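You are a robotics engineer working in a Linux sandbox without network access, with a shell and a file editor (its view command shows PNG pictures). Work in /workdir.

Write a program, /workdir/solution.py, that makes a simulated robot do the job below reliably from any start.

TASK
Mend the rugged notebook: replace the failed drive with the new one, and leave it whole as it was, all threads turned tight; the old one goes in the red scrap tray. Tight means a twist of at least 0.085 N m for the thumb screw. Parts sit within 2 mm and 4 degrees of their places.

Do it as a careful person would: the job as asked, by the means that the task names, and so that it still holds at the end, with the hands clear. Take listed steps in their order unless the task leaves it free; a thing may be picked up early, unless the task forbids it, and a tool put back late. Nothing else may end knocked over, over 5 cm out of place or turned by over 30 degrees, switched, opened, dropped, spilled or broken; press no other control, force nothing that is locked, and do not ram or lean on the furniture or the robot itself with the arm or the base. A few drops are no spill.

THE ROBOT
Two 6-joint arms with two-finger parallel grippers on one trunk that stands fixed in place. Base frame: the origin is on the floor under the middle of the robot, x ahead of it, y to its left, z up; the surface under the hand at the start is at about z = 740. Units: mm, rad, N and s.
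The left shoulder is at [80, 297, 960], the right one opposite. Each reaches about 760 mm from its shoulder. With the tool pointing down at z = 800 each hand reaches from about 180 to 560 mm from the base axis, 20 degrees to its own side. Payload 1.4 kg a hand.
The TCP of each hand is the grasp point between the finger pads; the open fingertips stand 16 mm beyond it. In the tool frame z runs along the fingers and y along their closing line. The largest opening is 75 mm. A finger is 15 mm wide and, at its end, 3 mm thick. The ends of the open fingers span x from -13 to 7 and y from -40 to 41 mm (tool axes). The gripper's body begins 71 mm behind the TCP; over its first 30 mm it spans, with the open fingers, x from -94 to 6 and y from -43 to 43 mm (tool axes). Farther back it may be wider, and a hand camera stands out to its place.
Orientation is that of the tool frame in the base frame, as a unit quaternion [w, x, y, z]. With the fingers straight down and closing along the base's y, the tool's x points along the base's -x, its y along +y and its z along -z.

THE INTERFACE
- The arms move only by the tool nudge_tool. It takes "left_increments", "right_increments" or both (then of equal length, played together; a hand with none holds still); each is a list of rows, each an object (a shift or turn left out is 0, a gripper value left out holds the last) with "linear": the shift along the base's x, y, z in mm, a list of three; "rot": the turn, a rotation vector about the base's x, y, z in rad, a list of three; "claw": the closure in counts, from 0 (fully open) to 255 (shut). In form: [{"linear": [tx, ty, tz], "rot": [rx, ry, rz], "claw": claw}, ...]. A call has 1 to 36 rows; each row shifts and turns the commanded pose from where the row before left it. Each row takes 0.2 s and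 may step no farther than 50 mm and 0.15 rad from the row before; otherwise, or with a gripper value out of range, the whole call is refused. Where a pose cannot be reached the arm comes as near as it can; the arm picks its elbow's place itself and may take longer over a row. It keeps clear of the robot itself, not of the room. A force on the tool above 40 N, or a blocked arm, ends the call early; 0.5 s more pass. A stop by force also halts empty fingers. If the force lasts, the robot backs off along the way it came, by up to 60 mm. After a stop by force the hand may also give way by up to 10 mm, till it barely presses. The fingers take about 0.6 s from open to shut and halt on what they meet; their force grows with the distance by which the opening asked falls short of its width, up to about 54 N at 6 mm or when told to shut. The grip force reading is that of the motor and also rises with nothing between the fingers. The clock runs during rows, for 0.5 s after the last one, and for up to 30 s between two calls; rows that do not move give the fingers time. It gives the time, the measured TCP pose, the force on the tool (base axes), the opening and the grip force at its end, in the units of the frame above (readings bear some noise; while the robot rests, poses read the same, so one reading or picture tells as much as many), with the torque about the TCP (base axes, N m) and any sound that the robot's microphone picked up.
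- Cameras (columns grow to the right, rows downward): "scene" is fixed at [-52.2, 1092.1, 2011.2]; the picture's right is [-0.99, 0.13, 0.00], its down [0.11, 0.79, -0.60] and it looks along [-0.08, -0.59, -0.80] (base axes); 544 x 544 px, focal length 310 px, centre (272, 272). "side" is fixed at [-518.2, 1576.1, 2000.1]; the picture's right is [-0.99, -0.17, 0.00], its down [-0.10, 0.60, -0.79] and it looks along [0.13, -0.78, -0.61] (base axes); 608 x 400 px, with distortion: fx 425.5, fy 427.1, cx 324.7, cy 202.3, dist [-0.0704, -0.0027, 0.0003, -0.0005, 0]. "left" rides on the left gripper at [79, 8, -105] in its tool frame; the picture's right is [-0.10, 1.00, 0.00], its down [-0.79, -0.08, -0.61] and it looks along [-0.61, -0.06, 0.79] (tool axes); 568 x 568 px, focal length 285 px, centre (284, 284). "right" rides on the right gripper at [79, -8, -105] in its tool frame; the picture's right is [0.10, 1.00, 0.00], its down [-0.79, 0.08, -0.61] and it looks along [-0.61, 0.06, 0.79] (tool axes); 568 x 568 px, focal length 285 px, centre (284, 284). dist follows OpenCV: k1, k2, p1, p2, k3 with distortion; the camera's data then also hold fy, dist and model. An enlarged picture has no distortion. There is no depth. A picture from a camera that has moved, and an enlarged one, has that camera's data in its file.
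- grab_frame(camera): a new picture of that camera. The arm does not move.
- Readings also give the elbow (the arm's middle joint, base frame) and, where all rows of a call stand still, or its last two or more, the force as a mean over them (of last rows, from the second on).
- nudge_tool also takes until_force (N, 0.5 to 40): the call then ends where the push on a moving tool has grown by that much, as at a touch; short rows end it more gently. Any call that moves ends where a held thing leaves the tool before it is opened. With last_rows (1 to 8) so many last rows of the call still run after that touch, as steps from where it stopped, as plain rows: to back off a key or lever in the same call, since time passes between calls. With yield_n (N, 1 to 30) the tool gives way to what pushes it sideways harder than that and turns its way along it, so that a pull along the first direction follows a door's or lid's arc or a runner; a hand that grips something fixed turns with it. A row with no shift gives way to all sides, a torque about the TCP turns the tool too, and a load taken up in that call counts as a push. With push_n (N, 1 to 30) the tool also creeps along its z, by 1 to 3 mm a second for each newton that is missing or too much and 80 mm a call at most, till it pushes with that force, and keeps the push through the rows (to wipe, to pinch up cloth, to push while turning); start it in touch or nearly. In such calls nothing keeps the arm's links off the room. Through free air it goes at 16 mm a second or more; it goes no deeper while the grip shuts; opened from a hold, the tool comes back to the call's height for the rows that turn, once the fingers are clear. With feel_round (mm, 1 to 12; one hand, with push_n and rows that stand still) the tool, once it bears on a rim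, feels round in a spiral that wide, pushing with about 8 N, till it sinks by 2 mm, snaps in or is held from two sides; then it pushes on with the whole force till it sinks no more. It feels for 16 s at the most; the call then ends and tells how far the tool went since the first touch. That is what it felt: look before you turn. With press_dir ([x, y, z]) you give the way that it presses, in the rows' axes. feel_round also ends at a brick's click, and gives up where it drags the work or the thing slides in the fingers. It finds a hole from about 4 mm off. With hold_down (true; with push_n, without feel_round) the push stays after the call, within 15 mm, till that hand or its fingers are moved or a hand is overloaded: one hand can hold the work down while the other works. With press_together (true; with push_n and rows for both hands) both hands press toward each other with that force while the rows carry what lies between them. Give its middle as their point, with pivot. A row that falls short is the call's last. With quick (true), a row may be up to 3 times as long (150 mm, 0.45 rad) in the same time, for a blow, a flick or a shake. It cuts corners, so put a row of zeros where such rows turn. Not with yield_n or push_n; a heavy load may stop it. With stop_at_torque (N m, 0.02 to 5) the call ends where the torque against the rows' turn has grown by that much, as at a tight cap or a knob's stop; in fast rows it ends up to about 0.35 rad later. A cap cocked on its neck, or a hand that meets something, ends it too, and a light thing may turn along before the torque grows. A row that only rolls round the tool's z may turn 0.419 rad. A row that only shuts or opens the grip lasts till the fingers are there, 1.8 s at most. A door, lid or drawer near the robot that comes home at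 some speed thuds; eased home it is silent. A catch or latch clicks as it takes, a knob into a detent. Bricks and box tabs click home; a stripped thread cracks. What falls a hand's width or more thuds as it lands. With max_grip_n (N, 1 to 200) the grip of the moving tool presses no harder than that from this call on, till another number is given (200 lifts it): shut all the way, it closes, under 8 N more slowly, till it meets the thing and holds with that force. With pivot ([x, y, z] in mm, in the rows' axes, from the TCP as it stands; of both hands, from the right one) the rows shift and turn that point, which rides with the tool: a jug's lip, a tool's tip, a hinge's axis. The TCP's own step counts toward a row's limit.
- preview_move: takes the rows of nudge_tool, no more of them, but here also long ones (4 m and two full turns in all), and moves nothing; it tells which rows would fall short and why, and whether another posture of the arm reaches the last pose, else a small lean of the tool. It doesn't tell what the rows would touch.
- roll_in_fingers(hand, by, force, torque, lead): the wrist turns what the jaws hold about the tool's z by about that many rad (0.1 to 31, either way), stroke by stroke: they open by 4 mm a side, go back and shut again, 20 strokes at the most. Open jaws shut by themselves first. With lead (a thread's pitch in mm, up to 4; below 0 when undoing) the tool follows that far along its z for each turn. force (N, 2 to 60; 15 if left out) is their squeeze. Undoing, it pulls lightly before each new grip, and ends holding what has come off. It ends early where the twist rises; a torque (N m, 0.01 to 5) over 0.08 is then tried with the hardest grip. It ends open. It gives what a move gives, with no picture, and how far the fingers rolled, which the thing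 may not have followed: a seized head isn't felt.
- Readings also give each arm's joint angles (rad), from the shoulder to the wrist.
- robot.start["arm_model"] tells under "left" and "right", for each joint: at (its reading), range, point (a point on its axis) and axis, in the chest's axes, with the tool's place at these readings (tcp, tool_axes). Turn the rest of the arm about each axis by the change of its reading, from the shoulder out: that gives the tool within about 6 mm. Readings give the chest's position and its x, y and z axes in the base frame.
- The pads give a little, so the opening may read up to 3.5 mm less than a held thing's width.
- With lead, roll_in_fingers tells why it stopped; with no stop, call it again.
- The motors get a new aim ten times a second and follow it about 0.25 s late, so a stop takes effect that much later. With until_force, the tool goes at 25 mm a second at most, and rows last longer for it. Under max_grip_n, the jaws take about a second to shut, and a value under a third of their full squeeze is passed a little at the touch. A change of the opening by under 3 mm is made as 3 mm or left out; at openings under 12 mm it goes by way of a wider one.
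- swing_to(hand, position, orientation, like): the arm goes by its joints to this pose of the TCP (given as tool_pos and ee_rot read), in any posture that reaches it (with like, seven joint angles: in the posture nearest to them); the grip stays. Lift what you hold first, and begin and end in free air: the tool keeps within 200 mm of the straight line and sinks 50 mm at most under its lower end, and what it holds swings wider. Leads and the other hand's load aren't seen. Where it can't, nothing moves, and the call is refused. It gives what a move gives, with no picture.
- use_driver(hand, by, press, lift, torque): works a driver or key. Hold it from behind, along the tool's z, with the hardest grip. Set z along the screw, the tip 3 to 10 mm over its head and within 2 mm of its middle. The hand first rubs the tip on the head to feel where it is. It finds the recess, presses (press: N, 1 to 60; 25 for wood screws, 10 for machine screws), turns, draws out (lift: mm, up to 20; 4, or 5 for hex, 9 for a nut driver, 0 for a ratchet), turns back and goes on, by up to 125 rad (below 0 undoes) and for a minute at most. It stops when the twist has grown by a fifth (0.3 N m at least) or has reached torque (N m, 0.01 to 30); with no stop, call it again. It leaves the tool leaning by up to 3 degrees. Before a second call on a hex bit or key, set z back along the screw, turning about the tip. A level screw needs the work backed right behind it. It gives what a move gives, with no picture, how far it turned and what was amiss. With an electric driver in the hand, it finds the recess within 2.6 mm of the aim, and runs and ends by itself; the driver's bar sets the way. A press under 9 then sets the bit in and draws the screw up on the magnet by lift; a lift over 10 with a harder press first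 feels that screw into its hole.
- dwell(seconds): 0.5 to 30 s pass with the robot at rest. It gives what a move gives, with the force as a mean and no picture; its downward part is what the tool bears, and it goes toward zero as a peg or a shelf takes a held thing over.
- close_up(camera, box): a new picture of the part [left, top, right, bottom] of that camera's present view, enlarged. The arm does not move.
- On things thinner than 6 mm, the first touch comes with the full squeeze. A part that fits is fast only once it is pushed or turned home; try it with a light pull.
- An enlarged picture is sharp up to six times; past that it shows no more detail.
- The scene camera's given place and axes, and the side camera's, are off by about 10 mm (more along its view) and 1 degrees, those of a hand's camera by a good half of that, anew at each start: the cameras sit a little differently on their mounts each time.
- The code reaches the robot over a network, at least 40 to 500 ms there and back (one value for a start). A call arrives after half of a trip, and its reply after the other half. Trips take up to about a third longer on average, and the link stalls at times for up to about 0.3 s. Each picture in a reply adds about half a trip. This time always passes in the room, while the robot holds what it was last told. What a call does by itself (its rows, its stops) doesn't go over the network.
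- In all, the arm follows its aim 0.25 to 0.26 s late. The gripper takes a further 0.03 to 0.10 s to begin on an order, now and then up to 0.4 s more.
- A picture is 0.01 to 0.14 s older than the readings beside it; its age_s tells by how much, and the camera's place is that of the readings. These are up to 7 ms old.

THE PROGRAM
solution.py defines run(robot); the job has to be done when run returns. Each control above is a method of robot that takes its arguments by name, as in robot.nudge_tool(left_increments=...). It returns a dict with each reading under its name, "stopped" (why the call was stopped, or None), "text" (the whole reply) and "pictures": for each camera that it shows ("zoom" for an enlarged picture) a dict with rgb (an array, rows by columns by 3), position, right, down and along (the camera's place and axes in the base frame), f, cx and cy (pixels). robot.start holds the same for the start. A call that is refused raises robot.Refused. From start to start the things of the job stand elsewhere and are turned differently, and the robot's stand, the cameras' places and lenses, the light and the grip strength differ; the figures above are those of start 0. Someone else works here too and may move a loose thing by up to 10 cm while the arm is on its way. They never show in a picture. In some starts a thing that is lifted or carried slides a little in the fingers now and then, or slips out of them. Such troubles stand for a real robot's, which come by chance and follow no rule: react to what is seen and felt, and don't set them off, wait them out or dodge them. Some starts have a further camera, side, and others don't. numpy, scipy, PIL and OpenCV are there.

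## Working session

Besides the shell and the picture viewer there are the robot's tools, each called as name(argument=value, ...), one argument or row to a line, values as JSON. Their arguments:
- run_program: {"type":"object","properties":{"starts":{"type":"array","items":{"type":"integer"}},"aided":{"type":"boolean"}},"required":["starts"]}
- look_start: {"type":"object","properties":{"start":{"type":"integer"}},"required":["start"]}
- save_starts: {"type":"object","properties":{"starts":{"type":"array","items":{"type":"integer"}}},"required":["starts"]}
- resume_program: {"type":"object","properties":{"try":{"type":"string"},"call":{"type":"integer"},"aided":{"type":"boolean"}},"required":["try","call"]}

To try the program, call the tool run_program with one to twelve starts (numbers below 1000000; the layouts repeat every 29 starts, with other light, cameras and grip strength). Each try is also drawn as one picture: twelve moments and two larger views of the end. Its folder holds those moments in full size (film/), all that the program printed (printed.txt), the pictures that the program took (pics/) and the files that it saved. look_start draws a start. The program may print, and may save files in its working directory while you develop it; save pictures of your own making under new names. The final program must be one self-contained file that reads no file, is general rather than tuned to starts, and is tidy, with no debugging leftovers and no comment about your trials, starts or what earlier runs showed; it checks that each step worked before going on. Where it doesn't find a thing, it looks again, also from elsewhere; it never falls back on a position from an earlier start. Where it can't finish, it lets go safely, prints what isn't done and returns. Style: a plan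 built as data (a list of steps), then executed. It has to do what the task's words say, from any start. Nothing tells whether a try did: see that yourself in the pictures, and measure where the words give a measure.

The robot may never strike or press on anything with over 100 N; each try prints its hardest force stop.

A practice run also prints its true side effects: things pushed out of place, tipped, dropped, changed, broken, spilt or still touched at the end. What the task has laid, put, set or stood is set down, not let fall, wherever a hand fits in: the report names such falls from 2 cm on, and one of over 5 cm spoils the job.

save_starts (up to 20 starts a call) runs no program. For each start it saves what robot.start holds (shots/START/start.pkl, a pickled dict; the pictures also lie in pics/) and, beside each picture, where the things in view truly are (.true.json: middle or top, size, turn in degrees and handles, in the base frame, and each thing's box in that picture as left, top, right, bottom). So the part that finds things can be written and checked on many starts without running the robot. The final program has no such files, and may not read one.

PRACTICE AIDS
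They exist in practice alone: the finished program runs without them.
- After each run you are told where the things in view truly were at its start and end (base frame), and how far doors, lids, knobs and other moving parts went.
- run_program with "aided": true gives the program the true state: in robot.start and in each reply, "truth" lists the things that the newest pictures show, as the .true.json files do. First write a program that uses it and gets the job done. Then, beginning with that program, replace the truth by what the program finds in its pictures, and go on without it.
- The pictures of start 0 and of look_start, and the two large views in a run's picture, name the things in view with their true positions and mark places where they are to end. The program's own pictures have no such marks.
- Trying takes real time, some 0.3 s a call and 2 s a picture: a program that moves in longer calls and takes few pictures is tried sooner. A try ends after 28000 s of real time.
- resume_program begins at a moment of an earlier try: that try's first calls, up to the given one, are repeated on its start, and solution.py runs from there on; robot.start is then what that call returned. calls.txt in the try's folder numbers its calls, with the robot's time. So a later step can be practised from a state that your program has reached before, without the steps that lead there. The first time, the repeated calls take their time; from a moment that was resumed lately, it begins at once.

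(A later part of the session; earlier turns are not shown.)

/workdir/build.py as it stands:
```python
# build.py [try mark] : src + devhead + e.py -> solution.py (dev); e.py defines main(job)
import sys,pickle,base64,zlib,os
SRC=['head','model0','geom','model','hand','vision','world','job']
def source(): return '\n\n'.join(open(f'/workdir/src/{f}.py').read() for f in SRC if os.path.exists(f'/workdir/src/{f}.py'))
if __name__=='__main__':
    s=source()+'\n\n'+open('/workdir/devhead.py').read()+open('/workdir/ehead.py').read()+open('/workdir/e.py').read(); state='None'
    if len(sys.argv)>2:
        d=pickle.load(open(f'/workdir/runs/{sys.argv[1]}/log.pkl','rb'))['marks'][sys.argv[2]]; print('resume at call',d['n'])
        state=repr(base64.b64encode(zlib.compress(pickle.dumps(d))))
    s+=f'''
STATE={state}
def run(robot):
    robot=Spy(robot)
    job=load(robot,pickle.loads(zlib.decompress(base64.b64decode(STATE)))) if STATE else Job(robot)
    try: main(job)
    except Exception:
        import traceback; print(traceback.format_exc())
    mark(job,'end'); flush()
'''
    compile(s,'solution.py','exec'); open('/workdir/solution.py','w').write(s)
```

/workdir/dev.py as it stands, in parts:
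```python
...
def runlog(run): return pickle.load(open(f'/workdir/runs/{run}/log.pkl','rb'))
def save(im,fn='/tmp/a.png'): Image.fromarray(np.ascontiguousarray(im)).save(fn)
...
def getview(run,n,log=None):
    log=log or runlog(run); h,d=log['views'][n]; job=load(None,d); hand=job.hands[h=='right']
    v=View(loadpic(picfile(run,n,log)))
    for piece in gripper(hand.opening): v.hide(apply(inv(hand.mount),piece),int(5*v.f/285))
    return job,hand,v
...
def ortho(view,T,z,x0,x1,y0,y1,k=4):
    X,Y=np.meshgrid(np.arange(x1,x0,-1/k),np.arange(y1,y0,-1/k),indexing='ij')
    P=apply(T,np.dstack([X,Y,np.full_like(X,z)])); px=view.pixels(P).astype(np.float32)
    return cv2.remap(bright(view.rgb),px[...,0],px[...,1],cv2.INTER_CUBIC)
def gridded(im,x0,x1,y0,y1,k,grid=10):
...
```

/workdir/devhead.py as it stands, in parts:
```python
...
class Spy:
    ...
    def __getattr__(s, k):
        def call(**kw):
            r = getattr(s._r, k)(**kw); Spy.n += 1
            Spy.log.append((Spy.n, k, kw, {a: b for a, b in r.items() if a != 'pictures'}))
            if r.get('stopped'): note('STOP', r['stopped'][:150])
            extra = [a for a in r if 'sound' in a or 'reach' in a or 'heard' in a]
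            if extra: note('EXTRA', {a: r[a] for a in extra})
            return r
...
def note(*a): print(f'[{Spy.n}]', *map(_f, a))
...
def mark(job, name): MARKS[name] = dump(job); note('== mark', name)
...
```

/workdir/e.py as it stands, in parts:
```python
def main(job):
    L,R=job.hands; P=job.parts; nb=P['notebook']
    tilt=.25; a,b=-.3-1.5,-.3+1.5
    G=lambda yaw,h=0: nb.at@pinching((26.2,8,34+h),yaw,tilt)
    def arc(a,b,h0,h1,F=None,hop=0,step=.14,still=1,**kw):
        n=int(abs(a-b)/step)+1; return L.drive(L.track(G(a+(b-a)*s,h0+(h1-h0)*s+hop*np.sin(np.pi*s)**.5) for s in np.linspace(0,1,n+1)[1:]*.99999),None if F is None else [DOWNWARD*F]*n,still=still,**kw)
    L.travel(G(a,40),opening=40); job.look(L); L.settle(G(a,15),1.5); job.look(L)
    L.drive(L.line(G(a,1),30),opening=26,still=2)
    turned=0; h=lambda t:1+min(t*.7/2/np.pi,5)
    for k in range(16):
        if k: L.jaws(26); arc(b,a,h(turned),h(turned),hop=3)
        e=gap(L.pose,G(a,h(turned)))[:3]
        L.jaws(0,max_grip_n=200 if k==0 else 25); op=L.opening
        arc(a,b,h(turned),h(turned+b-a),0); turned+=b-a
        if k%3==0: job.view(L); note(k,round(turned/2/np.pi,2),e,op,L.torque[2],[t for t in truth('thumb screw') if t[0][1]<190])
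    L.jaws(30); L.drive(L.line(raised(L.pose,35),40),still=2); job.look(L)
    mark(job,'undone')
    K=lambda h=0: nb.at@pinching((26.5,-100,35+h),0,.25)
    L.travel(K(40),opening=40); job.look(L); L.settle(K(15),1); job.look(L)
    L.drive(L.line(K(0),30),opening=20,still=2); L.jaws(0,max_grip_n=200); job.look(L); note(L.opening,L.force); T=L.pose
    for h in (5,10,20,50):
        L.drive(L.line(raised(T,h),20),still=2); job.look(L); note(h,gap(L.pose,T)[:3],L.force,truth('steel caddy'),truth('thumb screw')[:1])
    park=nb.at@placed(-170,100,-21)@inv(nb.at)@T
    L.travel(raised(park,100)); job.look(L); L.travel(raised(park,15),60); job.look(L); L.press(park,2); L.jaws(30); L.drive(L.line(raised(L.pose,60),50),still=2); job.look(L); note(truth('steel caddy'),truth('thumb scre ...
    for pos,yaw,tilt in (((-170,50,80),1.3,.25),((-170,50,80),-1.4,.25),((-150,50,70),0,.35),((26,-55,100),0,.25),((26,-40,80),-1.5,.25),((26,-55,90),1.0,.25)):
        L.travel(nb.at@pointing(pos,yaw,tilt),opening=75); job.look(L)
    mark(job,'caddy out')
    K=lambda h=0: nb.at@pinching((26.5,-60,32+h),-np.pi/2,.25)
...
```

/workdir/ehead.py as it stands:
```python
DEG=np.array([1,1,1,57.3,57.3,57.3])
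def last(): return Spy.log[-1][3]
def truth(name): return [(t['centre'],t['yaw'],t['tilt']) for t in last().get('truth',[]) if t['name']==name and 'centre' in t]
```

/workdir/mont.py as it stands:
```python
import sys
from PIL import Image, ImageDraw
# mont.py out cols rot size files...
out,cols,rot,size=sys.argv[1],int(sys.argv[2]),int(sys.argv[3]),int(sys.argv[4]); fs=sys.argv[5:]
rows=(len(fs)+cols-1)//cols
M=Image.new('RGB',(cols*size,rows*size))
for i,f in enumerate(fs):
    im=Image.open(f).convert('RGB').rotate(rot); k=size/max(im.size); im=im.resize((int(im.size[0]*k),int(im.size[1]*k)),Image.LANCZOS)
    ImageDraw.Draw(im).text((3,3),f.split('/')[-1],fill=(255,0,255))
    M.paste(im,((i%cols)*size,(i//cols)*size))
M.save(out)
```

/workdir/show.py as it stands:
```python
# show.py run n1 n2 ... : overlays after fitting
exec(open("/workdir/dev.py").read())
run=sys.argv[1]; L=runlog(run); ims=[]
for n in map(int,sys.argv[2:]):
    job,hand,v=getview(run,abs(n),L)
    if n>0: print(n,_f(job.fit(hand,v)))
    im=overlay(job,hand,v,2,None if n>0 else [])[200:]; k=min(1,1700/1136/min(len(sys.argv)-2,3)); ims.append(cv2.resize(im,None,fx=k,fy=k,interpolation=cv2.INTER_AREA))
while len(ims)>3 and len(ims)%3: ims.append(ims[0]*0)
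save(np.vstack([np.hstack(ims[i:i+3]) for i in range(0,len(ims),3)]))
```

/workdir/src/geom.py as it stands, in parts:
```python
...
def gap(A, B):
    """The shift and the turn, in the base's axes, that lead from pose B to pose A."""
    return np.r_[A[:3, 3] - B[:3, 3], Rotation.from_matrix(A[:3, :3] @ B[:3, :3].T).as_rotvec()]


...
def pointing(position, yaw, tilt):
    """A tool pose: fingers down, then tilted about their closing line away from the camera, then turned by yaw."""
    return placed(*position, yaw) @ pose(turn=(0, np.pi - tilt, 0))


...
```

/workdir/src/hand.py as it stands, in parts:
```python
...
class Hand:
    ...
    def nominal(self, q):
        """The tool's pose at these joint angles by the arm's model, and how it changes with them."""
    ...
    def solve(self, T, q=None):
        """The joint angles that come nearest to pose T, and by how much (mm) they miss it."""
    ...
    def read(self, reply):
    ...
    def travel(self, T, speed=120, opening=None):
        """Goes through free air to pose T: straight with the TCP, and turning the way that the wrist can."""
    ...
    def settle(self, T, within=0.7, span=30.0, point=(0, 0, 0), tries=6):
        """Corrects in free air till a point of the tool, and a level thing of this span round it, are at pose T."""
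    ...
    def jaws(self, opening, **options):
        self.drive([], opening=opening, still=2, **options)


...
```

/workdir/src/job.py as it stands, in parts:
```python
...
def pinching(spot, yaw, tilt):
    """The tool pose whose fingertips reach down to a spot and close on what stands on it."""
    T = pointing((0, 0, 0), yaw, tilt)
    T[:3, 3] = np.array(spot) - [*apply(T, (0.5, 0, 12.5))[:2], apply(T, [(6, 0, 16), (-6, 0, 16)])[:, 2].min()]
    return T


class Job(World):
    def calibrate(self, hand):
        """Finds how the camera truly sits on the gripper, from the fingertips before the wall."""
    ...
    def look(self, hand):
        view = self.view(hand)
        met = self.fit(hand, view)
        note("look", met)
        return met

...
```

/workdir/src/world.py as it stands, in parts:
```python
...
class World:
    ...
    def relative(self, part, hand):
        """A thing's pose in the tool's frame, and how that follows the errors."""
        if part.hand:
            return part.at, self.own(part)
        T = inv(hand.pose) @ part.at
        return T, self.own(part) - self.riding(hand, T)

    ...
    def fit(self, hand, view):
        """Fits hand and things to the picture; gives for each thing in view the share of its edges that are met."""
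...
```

```bash
cd /workdir && python show.py 023_start1 401 408 411 413 415 417; python - <<'EOF'
exec(open("/workdir/dev.py").read())
L=runlog('023_start1')
for n,k,kw,r in L['log']:
    if 401<=n<=418 and k=='nudge_tool': print(n,len(kw['left_increments']),np.sum([x['linear'] for x in kw['left_increments']],0),kw['left_increments'][-1].get('claw'),r['left_tool_pos'],r['left_opening'],r['left_grasp_force'],r['left_contact_force'],r['left_joint angles'])
EOF
```

```text
401 notebook:0.60
408 notebook:0.64
411 notebook:0.69
413 notebook:0.69
415 notebook:0.67
417 notebook:0.67
402 3 [ -2.41   0.22 -28.24] None [458.0, 60.0, 805.6] 39.6 0.1 [-2.5, 1.9, 0.3] [0.529, 0.848, 0.0, 1.304, 0.798, 1.665, 0.534]
403 3 [ 4.22 -1.42  6.13] None [462.4, 56.7, 810.4] 39.6 0.1 [-2.5, 1.8, 0.1] [0.527, 0.848, 0.0, 1.286, 0.796, 1.653, 0.522]
404 3 [-3.   -0.02 -6.71] None [461.3, 56.1, 806.6] 39.6 0.1 [-5.9, 4.4, -0.8] [0.529, 0.857, 0.0, 1.286, 0.796, 1.658, 0.532]
405 3 [1.63 3.86 2.61] None [462.0, 57.5, 807.0] 39.6 0.1 [-1.1, 1.1, -0.3] [0.527, 0.855, 0.0, 1.286, 0.796, 1.662, 0.527]
406 3 [-2.39 -2.55 -0.49] None [461.7, 56.7, 807.0] 39.6 0.1 [1.3, -1.1, 0.8] [0.531, 0.855, 0.0, 1.286, 0.796, 1.662, 0.527]
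407 3 [-0.89  0.47 -0.87] None [460.8, 57.1, 805.8] 39.6 0.1 [1.5, -0.6, 1.2] [0.531, 0.855, 0.0, 1.29, 0.794, 1.662, 0.527]
409 6 [  0.87  -1.3  -11.48] 187 [462.7, 54.5, 801.7] 20.4 0.1 [2.5, 0.0, 4.8] [0.536, 0.833, 0.0, 1.351, 0.714, 1.672, 0.532]
410 2 [0 0 0] 255 [463.4, 53.8, 801.5] 0.0 36.4 [1.8, -1.0, 1.4] [0.536, 0.834, 0.0, 1.351, 0.709, 1.669, 0.532]
412 5 [ 5.39 -1.59 19.12] None [463.6, 55.0, 806.5] 0.0 36.6 [-1.9, 0.5, 0.0] [0.532, 0.833, 0.0, 1.333, 0.738, 1.669, 0.531]
414 5 [-7.43  5.73 -1.41] None [457.7, 59.4, 803.2] 0.0 36.7 [2.7, -2.3, -0.6] [0.531, 0.831, 0.0, 1.347, 0.749, 1.669, 0.531]
416 9 [ 9.66 -4.43 22.01] None [463.6, 56.4, 820.4] 0.0 36.4 [0.5, -0.6, -1.8] [0.531, 0.812, 0.0, 1.311, 0.782, 1.669, 0.527]
418 12 [-1.83 -0.96 31.91] None [463.8, 55.9, 852.0] 0.0 36.7 [-1.2, 0.4, -1.6] [0.531, 0.771, 0.0, 1.255, 0.873, 1.665, 0.531]
```

View /tmp/a.png

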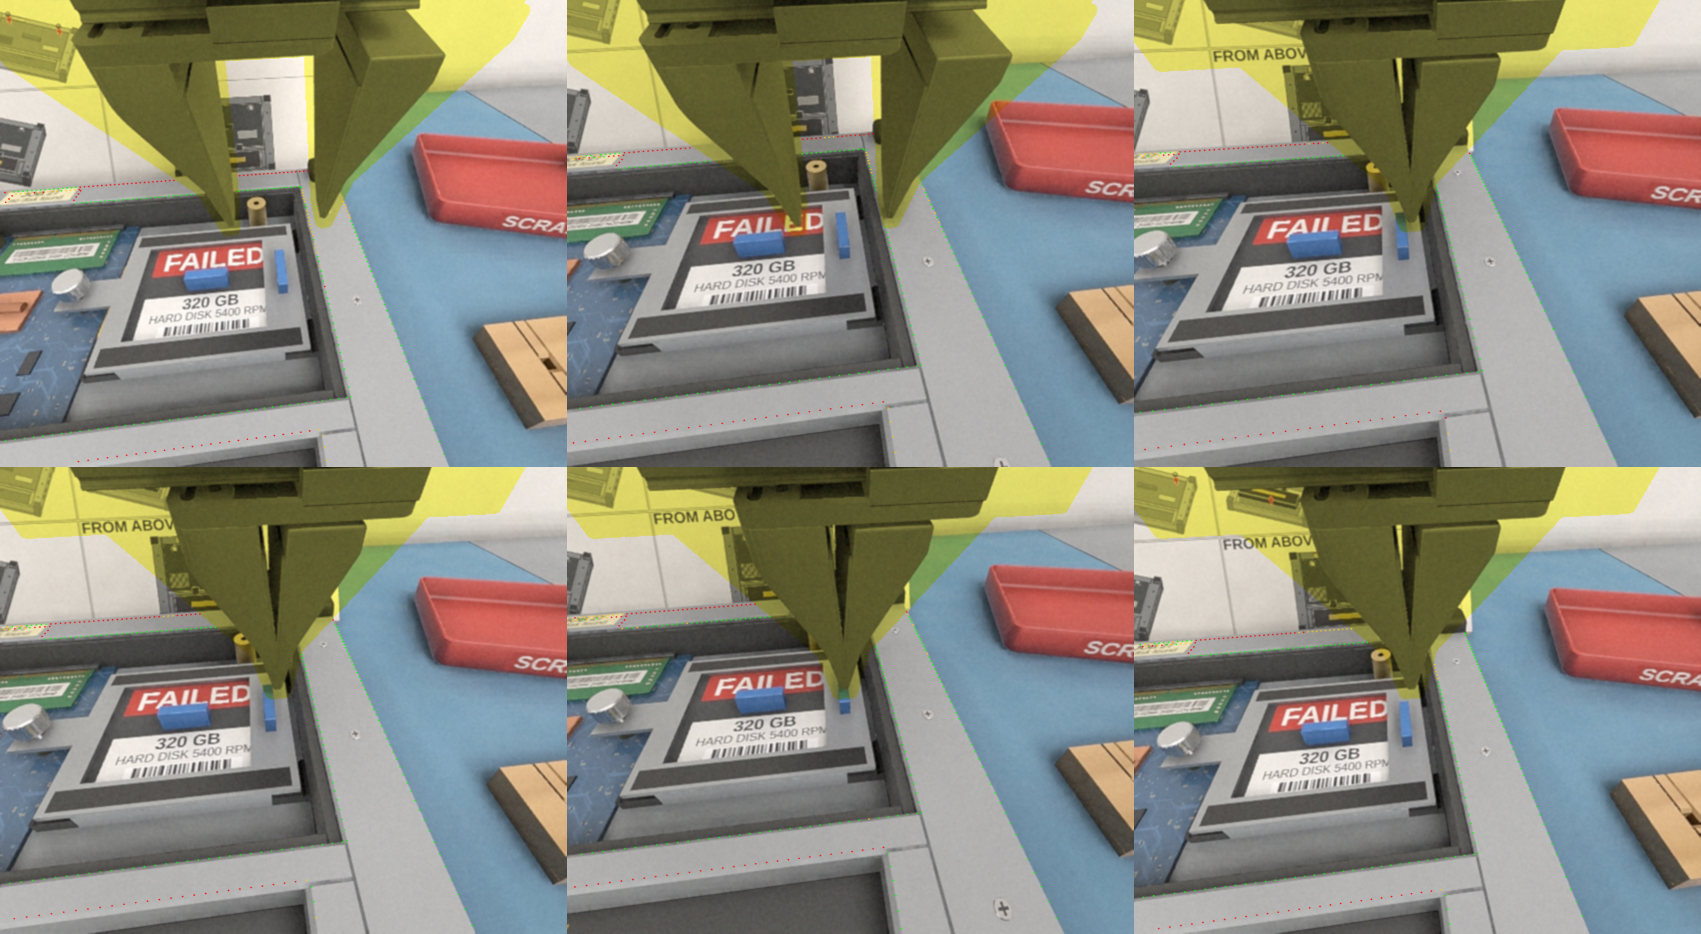

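```bash
cd /workdir && python - <<'EOF'
s=open('e.py').read()
a=s.index("    tilt=.25; a,b"); b=s.index("    K=lambda h=0: nb.at@pinching((26.5,-100")
s=s[:a]+s[b:]
s=s.replace("L.travel(K(40),opening=40); job.look(L); L.settle(K(15),1); job.look(L)","L.travel(K(40),opening=18); job.look(L); L.settle(K(18),1); job.look(L)")
s=s.replace("opening=20,still=2); L.jaws(0,max_grip_n=200); job.look(L); note(L.opening,L.force); T=L.pose","still=2); L.jaws(0,max_grip_n=200); job.look(L); note(L.opening,L.force); T=L.pose; assert L.opening>2")
open('e.py','w').write(s)
EOF
python build.py 023_start1 undone
```

```text
resume at call 399
```

resume_program(
  try="023_start1",
  call=399,
  aided=true,
)

```text
start 1: the program ran to its end; ended at 1080 s after 92 calls; force stops 1, the hardest at 44 N; side effects: wl laptop was pushed out of place; picture: runs/024_start1/film.png
truly, at the start (base frame, mm): service cover middle [461.0, 165.0, 789.0], turned -90.0 degrees; drive middle [290.0, -130.0, 750.0], turned -110.0 degrees; clip-in battery middle [373.0, 165.0, 782.0], turned -90.0 degrees; thumb screw middle [511.0, 253.0, 786.0], turned -90.0 degrees; thumb screw middle [511.0, 77.0, 786.0], turned -90.0 degrees; red scrap tray top [548.0, -148.0, 744.0], turned -107.0 degrees; rugged notebook middle [435.0, 165.0, 771.0], turned -90.0 degrees; screw block middle [410.0, -100.0, 748.0], turned -90.0 degrees; steel thumb nut middle [281.0, -365.0, 757.0], turned 90.0 degrees; cooler clip middle [329.0, -365.0, 762.0], turned -90.0 degrees; red scrap tray middle [548.0, -148.0, 752.0], turned -107.0 degrees; notebook leaflet middle [678.0, 206.0, 873.0], turned -90.0 degrees; cooler clip middle [329.0, -410.0, 762.0], turned -90.0 degrees
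truly, at the end (base frame, mm): steel caddy middle [236.0, 228.0, 746.0], turned -130.0 degrees; service cover middle [463.0, 464.0, 746.0], turned -91.0 degrees; drive middle [290.0, -130.0, 750.0], turned -110.0 degrees; clip-in battery middle [313.0, 466.0, 754.0], turned -81.0 degrees; thumb screw middle [516.0, 378.0, 747.0], turned 14.0 degrees; failed drive middle [335.0, 58.0, 782.0], turned -126.0 degrees; red scrap tray top [548.0, -148.0, 744.0], turned -107.0 degrees; rugged notebook middle [350.0, 122.0, 779.0], turned -126.0 degrees; notebook leaflet middle [678.0, 206.0, 873.0], turned -90.0 degrees; steel thumb nut middle [281.0, -365.0, 757.0], turned 90.0 degrees; cooler clip middle [329.0, -365.0, 762.0], turned -90.0 degrees; steel thumb nut middle [281.0, -411.0, 757.0], turned 90.0 degrees; cooler clip middle [329.0, -410.0, 762.0], turned -90.0 degrees; screw block middle [410.0, -100.0, 748.0], turned -90.0 degrees; steel thumb nut middle [281.0, -457.0, 757.0], turned 90.0 degrees; parts block middle [305.0, -435.0, 746.0], turned -90.0 degrees
7] look notebook:0.67
[417] 20 [-1.51  0.56 16.71] [-0.6   0.61 -2.49] [([459.0, 119.0, 788.0], -90.0, 1)] [([460.0, 174.0, 791.0], 147.0, 1)]
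[419] look notebook:0.59
[419] 50 [-0.71 -0.11 49.48] [-0.69  0.74 -1.77] [([460.0, 118.0, 821.0], -90.0, 0)] [([460.0, 173.0, 823.0], 147.0, 0)]
[421] look notebook:0.69 cover:0.85 battery:0.74
[423] look notebook:0.62 cover:0.95
[424] EXTRA left hand out of reach, approached as far as the arm can:row 8 (row 8: the arm would meet the robot's body; short by 5.0 mm and 0.017 rad)
[427] look notebook:0.60 cover:0.99
[427] [([304.0, 217.0, 770.0], -90.0, 34)] [([302.0, 271.0, 771.0], 142.0, 34), ([516.0, 378.0, 747.0], 14.0, 37)]
[429] look notebook:0.44 cover:0.99 battery:0.74
[431] look notebook:0.59
[433] look notebook:0.62 cover:0.97 battery:0.76
[435] look notebook:0.64
[437] look notebook:0.77
[439] look notebook:0.59 battery:0.82
[439] == mark caddy out
[441] look notebook:0.78
[448] look notebook:0.82
[451] look notebook:0.83
[451] 4.20 [ 2.59 -0.68  0.  ]
[453] look notebook:0.69
[453] 5 [-0.1   0.89  0.31] [-2.13  1.13 -8.33] [([461.0, 105.0, 771.0], -90.0, 0)]
[455] look notebook:0.36
[455] 10 [-0.99  1.12  1.58] [ -4.4    1.85 -11.5 ] [([461.0, 105.0, 772.0], -90.0, 0)]
[457] look notebook:0.20
[457] 15 [-1.5   1.19  3.31] [ -3.46   2.62 -13.04] [([460.0, 105.0, 773.0], -90.0, 0)]
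[459] look notebook:0.17
[459] 20 [-1.21  0.96  5.03] [ -0.84   1.19 -14.75] [([460.0, 105.0, 774.0], -90.0, 1)]
[461] look notebook:0.08
[461] 25 [-1.38  1.1   7.98] [  3.19  -0.79 -14.71] [([460.0, 105.0, 777.0], -90.0, 2)]
[463] look notebook:0.13
[463] 30 [-1.57  2.07 17.72] [  6.67  -1.32 -14.83] [([460.0, 106.0, 786.0], -90.0, 4)]
[465] look notebook:0.09
[465] 50 [-5.28  4.02 38.01] [  1.11   1.52 -15.55] [([457.0, 107.0, 805.0], -91.0, 10)]
[467] look notebook:0.10
[468] STOP stopped in row 8 (left hand): the held thing left the tool; the commanded pose is now the measured one
[469] look notebook:0.11
[470] STOP stopped in row 13 (left hand): the force on the tool passed its limit at 44 N (the readings are from after the stop); the commanded pose is now the me
[473] look notebook:0.18
[473] [([321.0, 60.0, 783.0], -128.0, 3)]
[475] look notebook:0.14 cover:0.97
[477] look notebook:0.14
[479] look notebook:0.19
[481] look notebook:0.27
[483] look notebook:0.10
[485] look notebook:0.19 battery:0.00
[487] look notebook:0.25 cover:0.09
[489] look notebook:0.07
[491] look notebook:0.32 cover:0.53 battery:0.25
[491] == mark end
```

```bash
cd /workdir && grep -v look runs/024_start1/printed.txt | cut -c1-200; grep look runs/024_start1/printed.txt | cut -d' ' -f1,3 | sed s/notebook:// | tr '\n' ' '
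```

```text
[411] 3.90 [ 3.69 -1.76  0.58]
[413] 5 [ 0.74 -0.43  6.87] [ 0.41 -0.21 -1.05] [([462.0, 118.0, 779.0], -90.0, 1)] [([462.0, 172.0, 781.0], 147.0, 1)]
[415] 10 [-0.08 -0.89  6.6 ] [ 5.19 -2.93 -0.67] [([461.0, 117.0, 778.0], -90.0, 0)] [([461.0, 172.0, 780.0], 147.0, 0)]
[417] 20 [-1.51  0.56 16.71] [-0.6   0.61 -2.49] [([459.0, 119.0, 788.0], -90.0, 1)] [([460.0, 174.0, 791.0], 147.0, 1)]
[419] 50 [-0.71 -0.11 49.48] [-0.69  0.74 -1.77] [([460.0, 118.0, 821.0], -90.0, 0)] [([460.0, 173.0, 823.0], 147.0, 0)]
[424] EXTRA left hand out of reach, approached as far as the arm can:row 8 (row 8: the arm would meet the robot's body; short by 5.0 mm and 0.017 rad)
[427] [([304.0, 217.0, 770.0], -90.0, 34)] [([302.0, 271.0, 771.0], 142.0, 34), ([516.0, 378.0, 747.0], 14.0, 37)]
[439] == mark caddy out
[451] 4.20 [ 2.59 -0.68  0.  ]
[453] 5 [-0.1   0.89  0.31] [-2.13  1.13 -8.33] [([461.0, 105.0, 771.0], -90.0, 0)]
[455] 10 [-0.99  1.12  1.58] [ -4.4    1.85 -11.5 ] [([461.0, 105.0, 772.0], -90.0, 0)]
[457] 15 [-1.5   1.19  3.31] [ -3.46   2.62 -13.04] [([460.0, 105.0, 773.0], -90.0, 0)]
[459] 20 [-1.21  0.96  5.03] [ -0.84   1.19 -14.75] [([460.0, 105.0, 774.0], -90.0, 1)]
[461] 25 [-1.38  1.1   7.98] [  3.19  -0.79 -14.71] [([460.0, 105.0, 777.0], -90.0, 2)]
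[463] 30 [-1.57  2.07 17.72] [  6.67  -1.32 -14.83] [([460.0, 106.0, 786.0], -90.0, 4)]
[465] 50 [-5.28  4.02 38.01] [  1.11   1.52 -15.55] [([457.0, 107.0, 805.0], -91.0, 10)]
[468] STOP stopped in row 8 (left hand): the held thing left the tool; the commanded pose is now the measured one
[470] STOP stopped in row 13 (left hand): the force on the tool passed its limit at 44 N (the readings are from after the stop); the commanded pose is now the me
[473] [([321.0, 60.0, 783.0], -128.0, 3)]
[491] == mark end
[401] 0.64 [408] 0.65 [411] 0.69 [413] 0.69 [415] 0.66 [417] 0.67 [419] 0.59 [421] 0.69 [423] 0.62 [427] 0.60 [429] 0.44 [431] 0.59 [433] 0.62 [435] 0.64 [437] 0.77 [439] 0.59 [441] 0.78 [448] 0.82 [451] 0.83 [453] 0.69 [455] 0.36 [457] 0.20 [459] 0.17 [461] 0.08 [463] 0.13 [465] 0.09 [467] 0.10 [469] 0.11 [473] 0.18 [475] 0.14 [477] 0.14 [479] 0.19 [481] 0.27 [483] 0.10 [485] 0.19 [487] 0.25 [489] 0.07 [491] 0.32 
```

```bash
cd /workdir && python show.py 024_start1 -435 -437 -439 -419 -427 -461; ls runs/00[345]*/pics | grep zoom.png | tr '\n' ' '
```

```text
003_zoom.png 006_zoom.png 007_zoom.png 008_zoom.png 009_zoom.png 015_zoom.png 016_zoom.png 003_zoom.png 004_zoom.png 005_zoom.png 006_zoom.png 010_zoom.png 011_zoom.png 012_zoom.png 015_zoom.png 016_zoom.png 019_zoom.png 020_zoom.png 022_zoom.png 025_zoom.png 026_zoom.png 027_zoom.png 031_zoom.png 032_zoom.png 033_zoom.png 036_zoom.png 037_zoom.png 224_zoom.png 
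```

View /tmp/a.png

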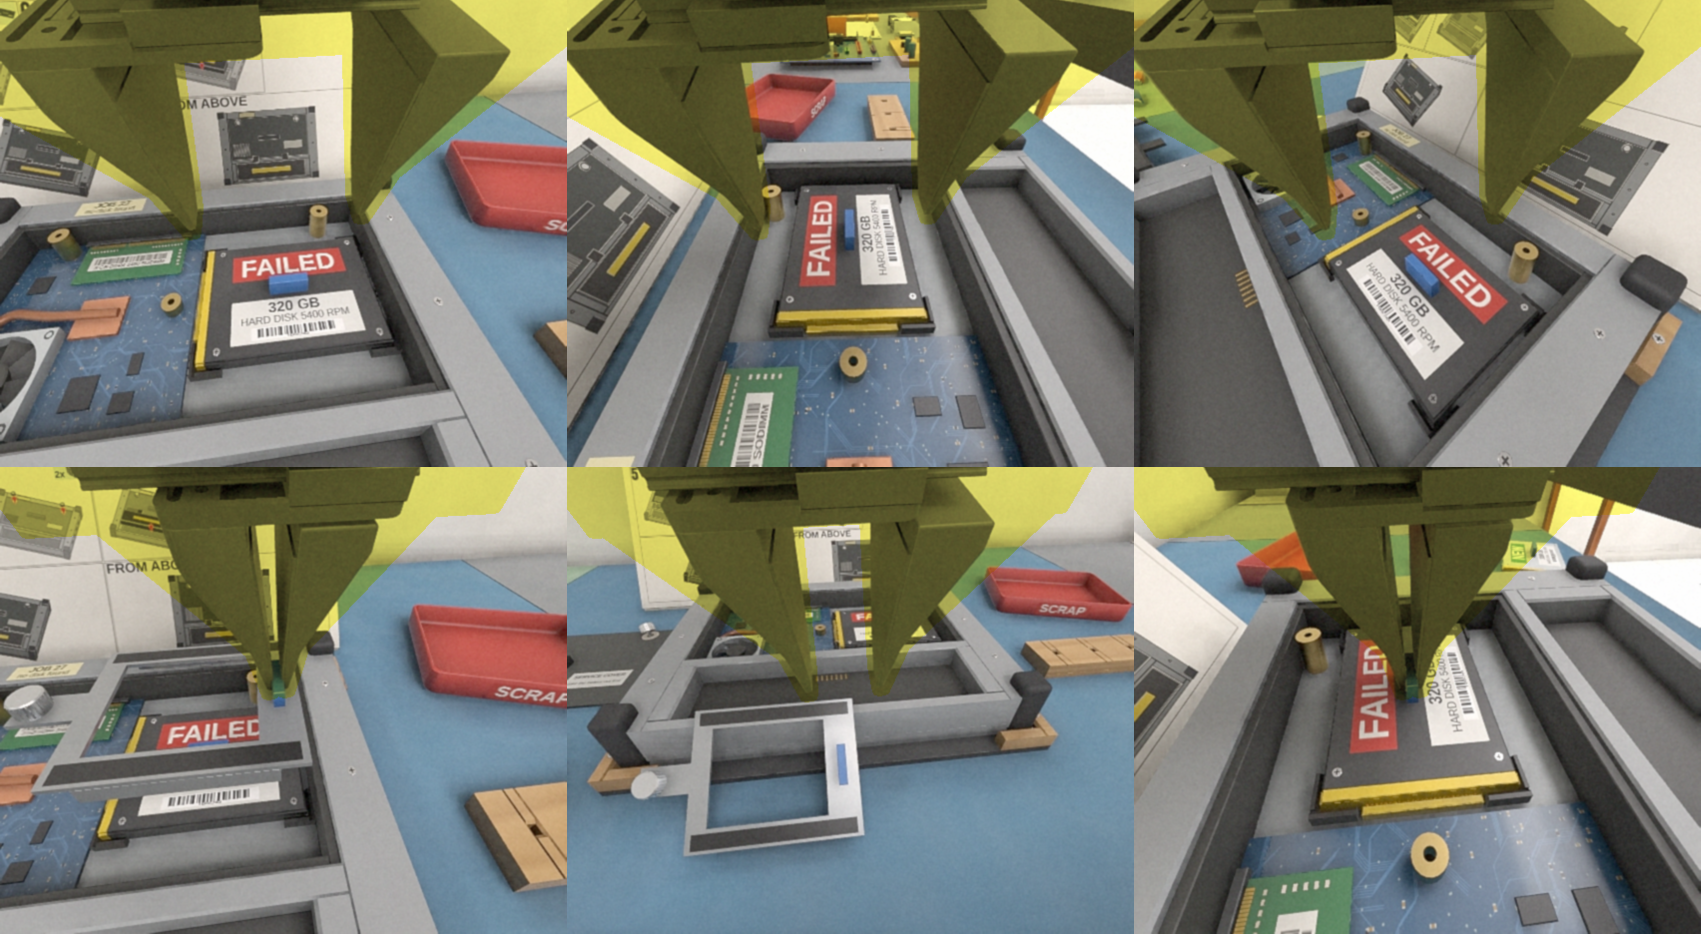

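```bash
cd /workdir && ls runs/003_start1/pics/*zoom.png runs/004_start1/pics/*zoom.png | head -30 | tr '\n' ' '; python mont.py /tmp/a.png 6 180 250 $(ls runs/003_start1/pics/*zoom.png runs/004_start1/pics/*zoom.png | head -18)
```

```text
runs/003_start1/pics/003_zoom.png runs/003_start1/pics/006_zoom.png runs/003_start1/pics/007_zoom.png runs/003_start1/pics/008_zoom.png runs/003_start1/pics/009_zoom.png runs/003_start1/pics/015_zoom.png runs/003_start1/pics/016_zoom.png runs/004_start1/pics/003_zoom.png runs/004_start1/pics/004_zoom.png runs/004_start1/pics/005_zoom.png runs/004_start1/pics/006_zoom.png runs/004_start1/pics/010_zoom.png runs/004_start1/pics/011_zoom.png runs/004_start1/pics/012_zoom.png runs/004_start1/pics/015_zoom.png runs/004_start1/pics/016_zoom.png runs/004_start1/pics/019_zoom.png runs/004_start1/pics/020_zoom.png runs/004_start1/pics/022_zoom.png runs/004_start1/pics/025_zoom.png runs/004_start1/pics/026_zoom.png runs/004_start1/pics/027_zoom.png runs/004_start1/pics/031_zoom.png runs/004_start1/pics/032_zoom.png runs/004_start1/pics/033_zoom.png runs/004_start1/pics/036_zoom.png runs/004_start1/pics/037_zoom.png 
```

View /tmp/a.png

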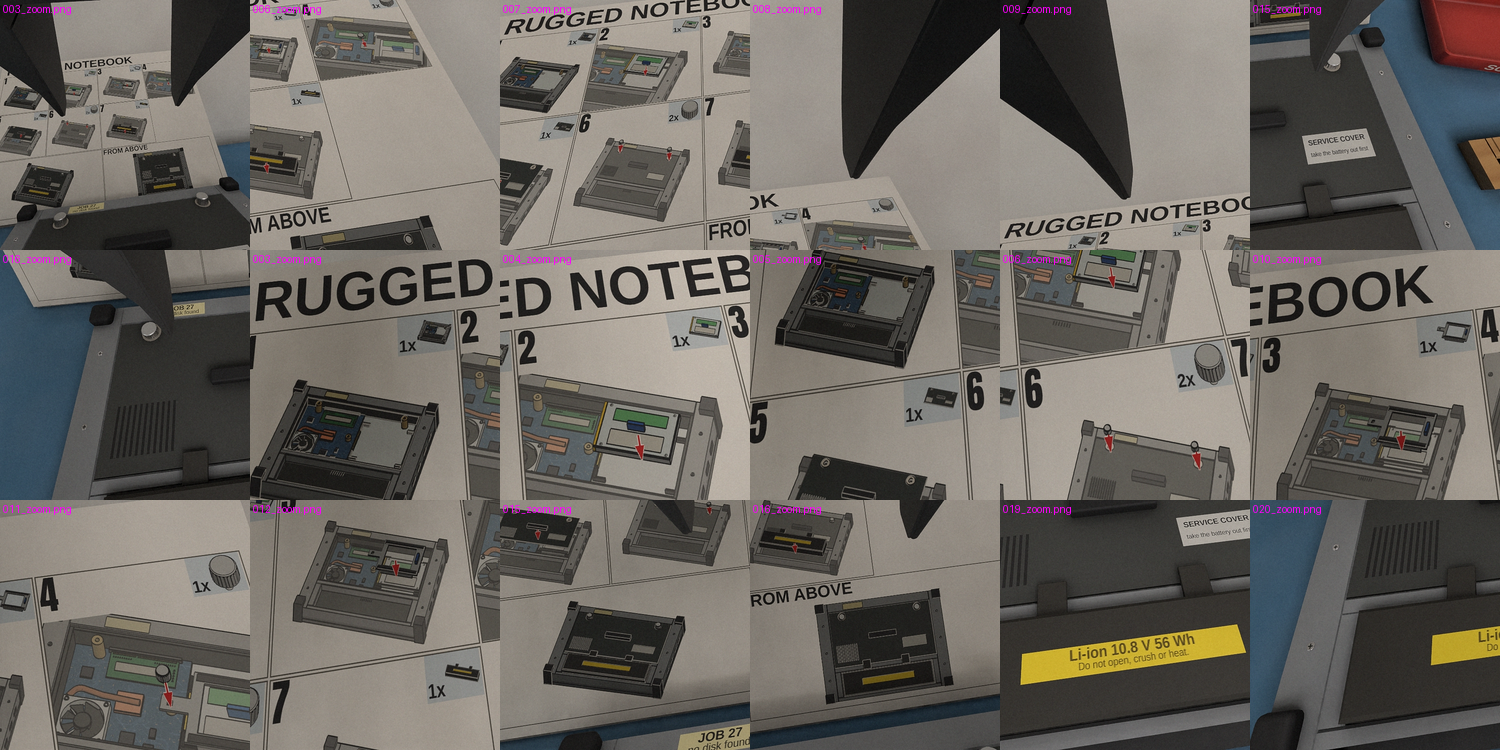

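```bash
cd /workdir
cat > e.py <<'EOF'
def rows_to(H,T):
    q,miss=H.solve(T); d=gap(H.nominal(q)[0],H.aim); return {'linear':list(d[:3]),'rot':list(d[3:])},miss
def main(job):
    L,R=job.hands; P=job.parts; nb=P['notebook']
    L.travel(nb.at@pointing((-20,120,150),0,.25))
    job.calibrate(R)
    R.travel(pointing((300,-200,960),.6,.25),200); job.look(R)
    R.travel(nb.at@pointing((-110,-170,130),.8,.35)); job.look(R)
    R.travel(nb.at@pointing((-60,-140,100),.8,.6)); job.look(R)
    for c in ((290,-130),(548,-148)):
        for d,h,yaw,tilt in ((30,130,.6,.25),(20,60,.6,.25),(20,60,-.8,.25),(20,60,1.9,.25)):
            T=pointing((c[0]+d*np.cos(yaw)-(60 if c[0]>500 else 0),c[1]+d*np.sin(yaw),740+h+(20 if c[0]>500 else 0)),yaw,tilt); R.travel(T); job.look(R); note(truth('drive'),truth('red scrap tray'))
    R.travel(nb.at@pointing((-130,-240,130),.8,.35)); job.look(R)
    mark(job,'right')
    first=True
    for name,TL in (('drive-90',nb.at@pinching((26.5,-60,32),-np.pi/2,.25)),('drive0',nb.at@pinching((26.5,-60,32),0,.25)),('battery',nb.at@pinching((-72,0,47.8),-np.pi/2,.25))):
        for tilt in (.5,.7,.9):
            out=[]
            for xh in (-60,-35,-10):
                for yaw in (.4,.8,1.2):
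                    a,_=rows_to(L,TL); b,miss=rows_to(R,nb.at@pinching((xh,-134,47.6),yaw,tilt))
                    r=job.robot.preview_move(left_increments=[a,{'linear':[0,0,0]}],right_increments=[{'linear':[0,0,0]},b])
                    if first: print({k:v for k,v in r.items() if k!='pictures'}); first=False
                    import re; m=re.findall(r'short by ([\d.]+) mm',r['text']); out.append(m[-1] if m else 'ok')
            note(name,tilt,out)
    print(r['text'])
EOF
python build.py 024_start1 "caddy out"
```

```text
resume at call 439
```

resume_program(
  try="024_start1",
  call=439,
  aided=true,
)

```text
start 1: the program ran to its end; ended at 1046 s after 113 calls; force stops 0; side effects: none; picture: runs/025_start1/film.png
truly, at the start (base frame, mm): service cover middle [461.0, 165.0, 789.0], turned -90.0 degrees; drive middle [290.0, -130.0, 750.0], turned -110.0 degrees; clip-in battery middle [373.0, 165.0, 782.0], turned -90.0 degrees; thumb screw middle [511.0, 253.0, 786.0], turned -90.0 degrees; thumb screw middle [511.0, 77.0, 786.0], turned -90.0 degrees; red scrap tray top [548.0, -148.0, 744.0], turned -107.0 degrees; rugged notebook middle [435.0, 165.0, 771.0], turned -90.0 degrees; screw block middle [410.0, -100.0, 748.0], turned -90.0 degrees; steel thumb nut middle [281.0, -365.0, 757.0], turned 90.0 degrees; cooler clip middle [329.0, -365.0, 762.0], turned -90.0 degrees; red scrap tray middle [548.0, -148.0, 752.0], turned -107.0 degrees; notebook leaflet middle [678.0, 206.0, 873.0], turned -90.0 degrees; cooler clip middle [329.0, -410.0, 762.0], turned -90.0 degrees
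truly, at the end (base frame, mm): steel caddy middle [304.0, 217.0, 770.0], turned -90.0 degrees; service cover middle [463.0, 464.0, 746.0], turned -91.0 degrees; drive middle [293.0, -124.0, 750.0], turned -110.0 degrees; clip-in battery middle [313.0, 466.0, 754.0], turned -81.0 degrees; thumb screw middle [302.0, 271.0, 771.0], turned 142.0 degrees; failed drive middle [461.0, 105.0, 771.0], turned -90.0 degrees; red scrap tray top [548.0, -148.0, 744.0], turned -107.0 degrees; screw block middle [410.0, -100.0, 748.0], turned -90.0 degrees; rugged notebook middle [435.0, 165.0, 771.0], turned -90.0 degrees; notebook leaflet middle [678.0, 206.0, 873.0], turned -90.0 degrees; red scrap tray middle [548.0, -148.0, 752.0], turned -107.0 degrees; cooler clip middle [329.0, -365.0, 762.0], turned -90.0 degrees; cooler clip middle [329.0, -410.0, 762.0], turned -90.0 degrees; parts block middle [305.0, -435.0, 746.0], turned -90.0 degrees; yellow precision screwdriver middle [421.0, 695.0, 747.0], turned 2.0 degrees; mainboard middle [485.0, -445.0, 769.0], turned -90.0 degrees
each:
[491] EXTRA every row is in reach:
[492] EXTRA every row is in reach:
[493] EXTRA every row is in reach:
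[494] EXTRA every row is in reach:
[495] EXTRA every row is in reach:
[496] EXTRA every row is in reach:
[497] EXTRA every row is in reach:
[498] EXTRA every row is in reach:
[498] drive-90 0.90 ['ok', 'ok', 'ok', 'ok', 'ok', 'ok', 'ok', 'ok', 'ok']
[499] EXTRA every row is in reach:
[500] EXTRA every row is in reach:
[501] EXTRA every row is in reach:
[507] drive0 0.50 ['ok', 'ok', 'ok', '27.0', '21.0', '16.0', '50.0', '40.0', '32.0']
[508] EXTRA every row is in reach:
[509] EXTRA every row is in reach:
[510] EXTRA every row is in reach:
[511] EXTRA every row is in reach:
[512] EXTRA every row is in reach:
[513] EXTRA every row is in reach:
[514] EXTRA every row is in reach:
[515] EXTRA every row is in reach:
[516] EXTRA every row is in reach:
[516] drive0 0.70 ['ok', 'ok', 'ok', 'ok', 'ok', 'ok', 'ok', 'ok', 'ok']
[517] EXTRA every row is in reach:
[518] EXTRA every row is in reach:
[519] EXTRA every row is in reach:
[520] EXTRA every row is in reach:
[521] EXTRA every row is in reach:
[522] EXTRA every row is in reach:
[523] EXTRA every row is in reach:
[524] EXTRA every row is in reach:
[525] EXTRA every row is in reach:
[525] drive0 0.90 ['ok', 'ok', 'ok', 'ok', 'ok', 'ok', 'ok', 'ok', 'ok']
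[526] EXTRA every row is in reach:
[527] EXTRA every row is in reach:
[528] EXTRA every row is in reach:
[529] EXTRA every row is in reach:
[530] EXTRA every row is in reach:
[531] EXTRA every row is in reach:
[533] EXTRA every row is in reach:
[534] EXTRA every row is in reach:
[534] battery 0.50 ['ok', 'ok', 'ok', 'ok', 'ok', 'ok', '9.0', 'ok', 'ok']
[535] EXTRA every row is in reach:
[536] EXTRA every row is in reach:
[537] EXTRA every row is in reach:
[538] EXTRA every row is in reach:
[539] EXTRA every row is in reach:
[540] EXTRA every row is in reach:
[541] EXTRA every row is in reach:
[542] EXTRA every row is in reach:
[543] EXTRA every row is in reach:
[543] battery 0.70 ['ok', 'ok', 'ok', 'ok', 'ok', 'ok', 'ok', 'ok', 'ok']
[544] EXTRA every row is in reach:
[545] EXTRA every row is in reach:
[546] EXTRA every row is in reach:
[547] EXTRA every row is in reach:
[548] EXTRA every row is in reach:
[549] EXTRA every row is in reach:
[550] EXTRA every row is in reach:
[551] EXTRA every row is in reach:
[552] EXTRA every row is in reach:
[552] battery 0.90 ['ok', 'ok', 'ok', 'ok', 'ok', 'ok', 'ok', 'ok', 'ok']
every row is in reach
[552] == mark end
```

```bash
cd /workdir && head -32 runs/025_start1/printed.txt | cut -c1-600
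```

```text
[449] look notebook:0.51 battery:0.29
[451] look notebook:0.38 cover:0.00 battery:0.32
[453] look notebook:0.35 battery:0.23
[455] look notebook:0.47 battery:0.16
[455] [([290.0, -130.0, 750.0], -110.0, 0)] [([548.0, -148.0, 752.0], -107.0, 0)]
[457] look notebook:0.54 battery:0.24
[457] [([290.0, -130.0, 750.0], -110.0, 0)] [([548.0, -148.0, 752.0], -107.0, 0)]
[459] look 
[459] [([290.0, -130.0, 750.0], -110.0, 0)] [([548.0, -148.0, 752.0], -107.0, 0)]
[461] look notebook:0.42 battery:0.26
[461] [([292.0, -125.0, 750.0], -110.0, 0)] [([548.0, -148.0, 752.0], -107.0, 0)]
[463] look notebook:0.45 cover:0.09
[463] [([293.0, -124.0, 750.0], -110.0, 0)] [([548.0, -148.0, 752.0], -107.0, 0)]
[465] look notebook:0.84
[465] [([293.0, -124.0, 750.0], -110.0, 0)] [([548.0, -148.0, 752.0], -107.0, 0)]
[467] look 
[467] [([293.0, -124.0, 750.0], -110.0, 0)] [([548.0, -148.0, 752.0], -107.0, 0)]
[469] look 
[469] [([293.0, -124.0, 750.0], -110.0, 0)] [([548.0, -148.0, 752.0], -107.0, 0)]
[471] look notebook:0.47 battery:0.62
[471] == mark right
[472] EXTRA every row is in reach:
{'stopped': None, 'text': 'every row is in reach', 'every row is in reach': '', 'truth': [{'name': 'steel caddy', 'centre': [304.0, 217.0, 770.0], 'size': [126.0, 77.0, 21.0], 'yaw': -90.0, 'tilt': 34, 'foot_top_z': [739.0, 800.0]}, {'name': 'service cover', 'centre': [463.0, 464.0, 746.0], 'size': [236.0, 122.0, 13.0], 'yaw': -91.0, 'tilt': 0, 'foot_top_z': [740.0, 753.0]}, {'name': 'drive', 'centre': [293.0, -124.0, 750.0], 'size': [100.0, 70.0, 20.0], 'yaw': -110.0, 'tilt': 0, 'foot_top_z': [740.0, 760.0]}, {'name': 'clip-in battery', 'centre': [313.0, 466.0, 754.0], 'size': [210.0, 72.0, 2
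[473] EXTRA every row is in reach:
[474] EXTRA every row is in reach:
[480] drive-90 0.50 ['ok', 'ok', 'ok', '22.0', '14.0', '12.0', '45.0', '37.0', '29.0']
[481] EXTRA every row is in reach:
[482] EXTRA every row is in reach:
[483] EXTRA every row is in reach:
[484] EXTRA every row is in reach:
[485] EXTRA every row is in reach:
[486] EXTRA every row is in reach:
```

```bash
cd /workdir && sed -i "s/or 'reach' in a or/or 'out of reach' in a or/" devhead.py && cat > /tmp/o.py <<'EOF'
exec(open("/workdir/dev.py").read())
ims=[]
for run,n,z in (('024_start1',435,31),('024_start1',437,31),('024_start1',435,21),('024_start1',437,21)):
    job,hand,v=getview(run,n); job.fit(hand,v)
    T=inv(hand.mount)@job.relative(job.parts['notebook'],hand)[0]
    ims.append(gridded(ortho(v,T,z,-30,85,-130,30,k=5),-30,85,-130,30,5))
save(np.vstack([np.hstack(ims[:2]),np.hstack(ims[2:])]))
EOF
python /tmp/o.py
```

```text
(no output)
```

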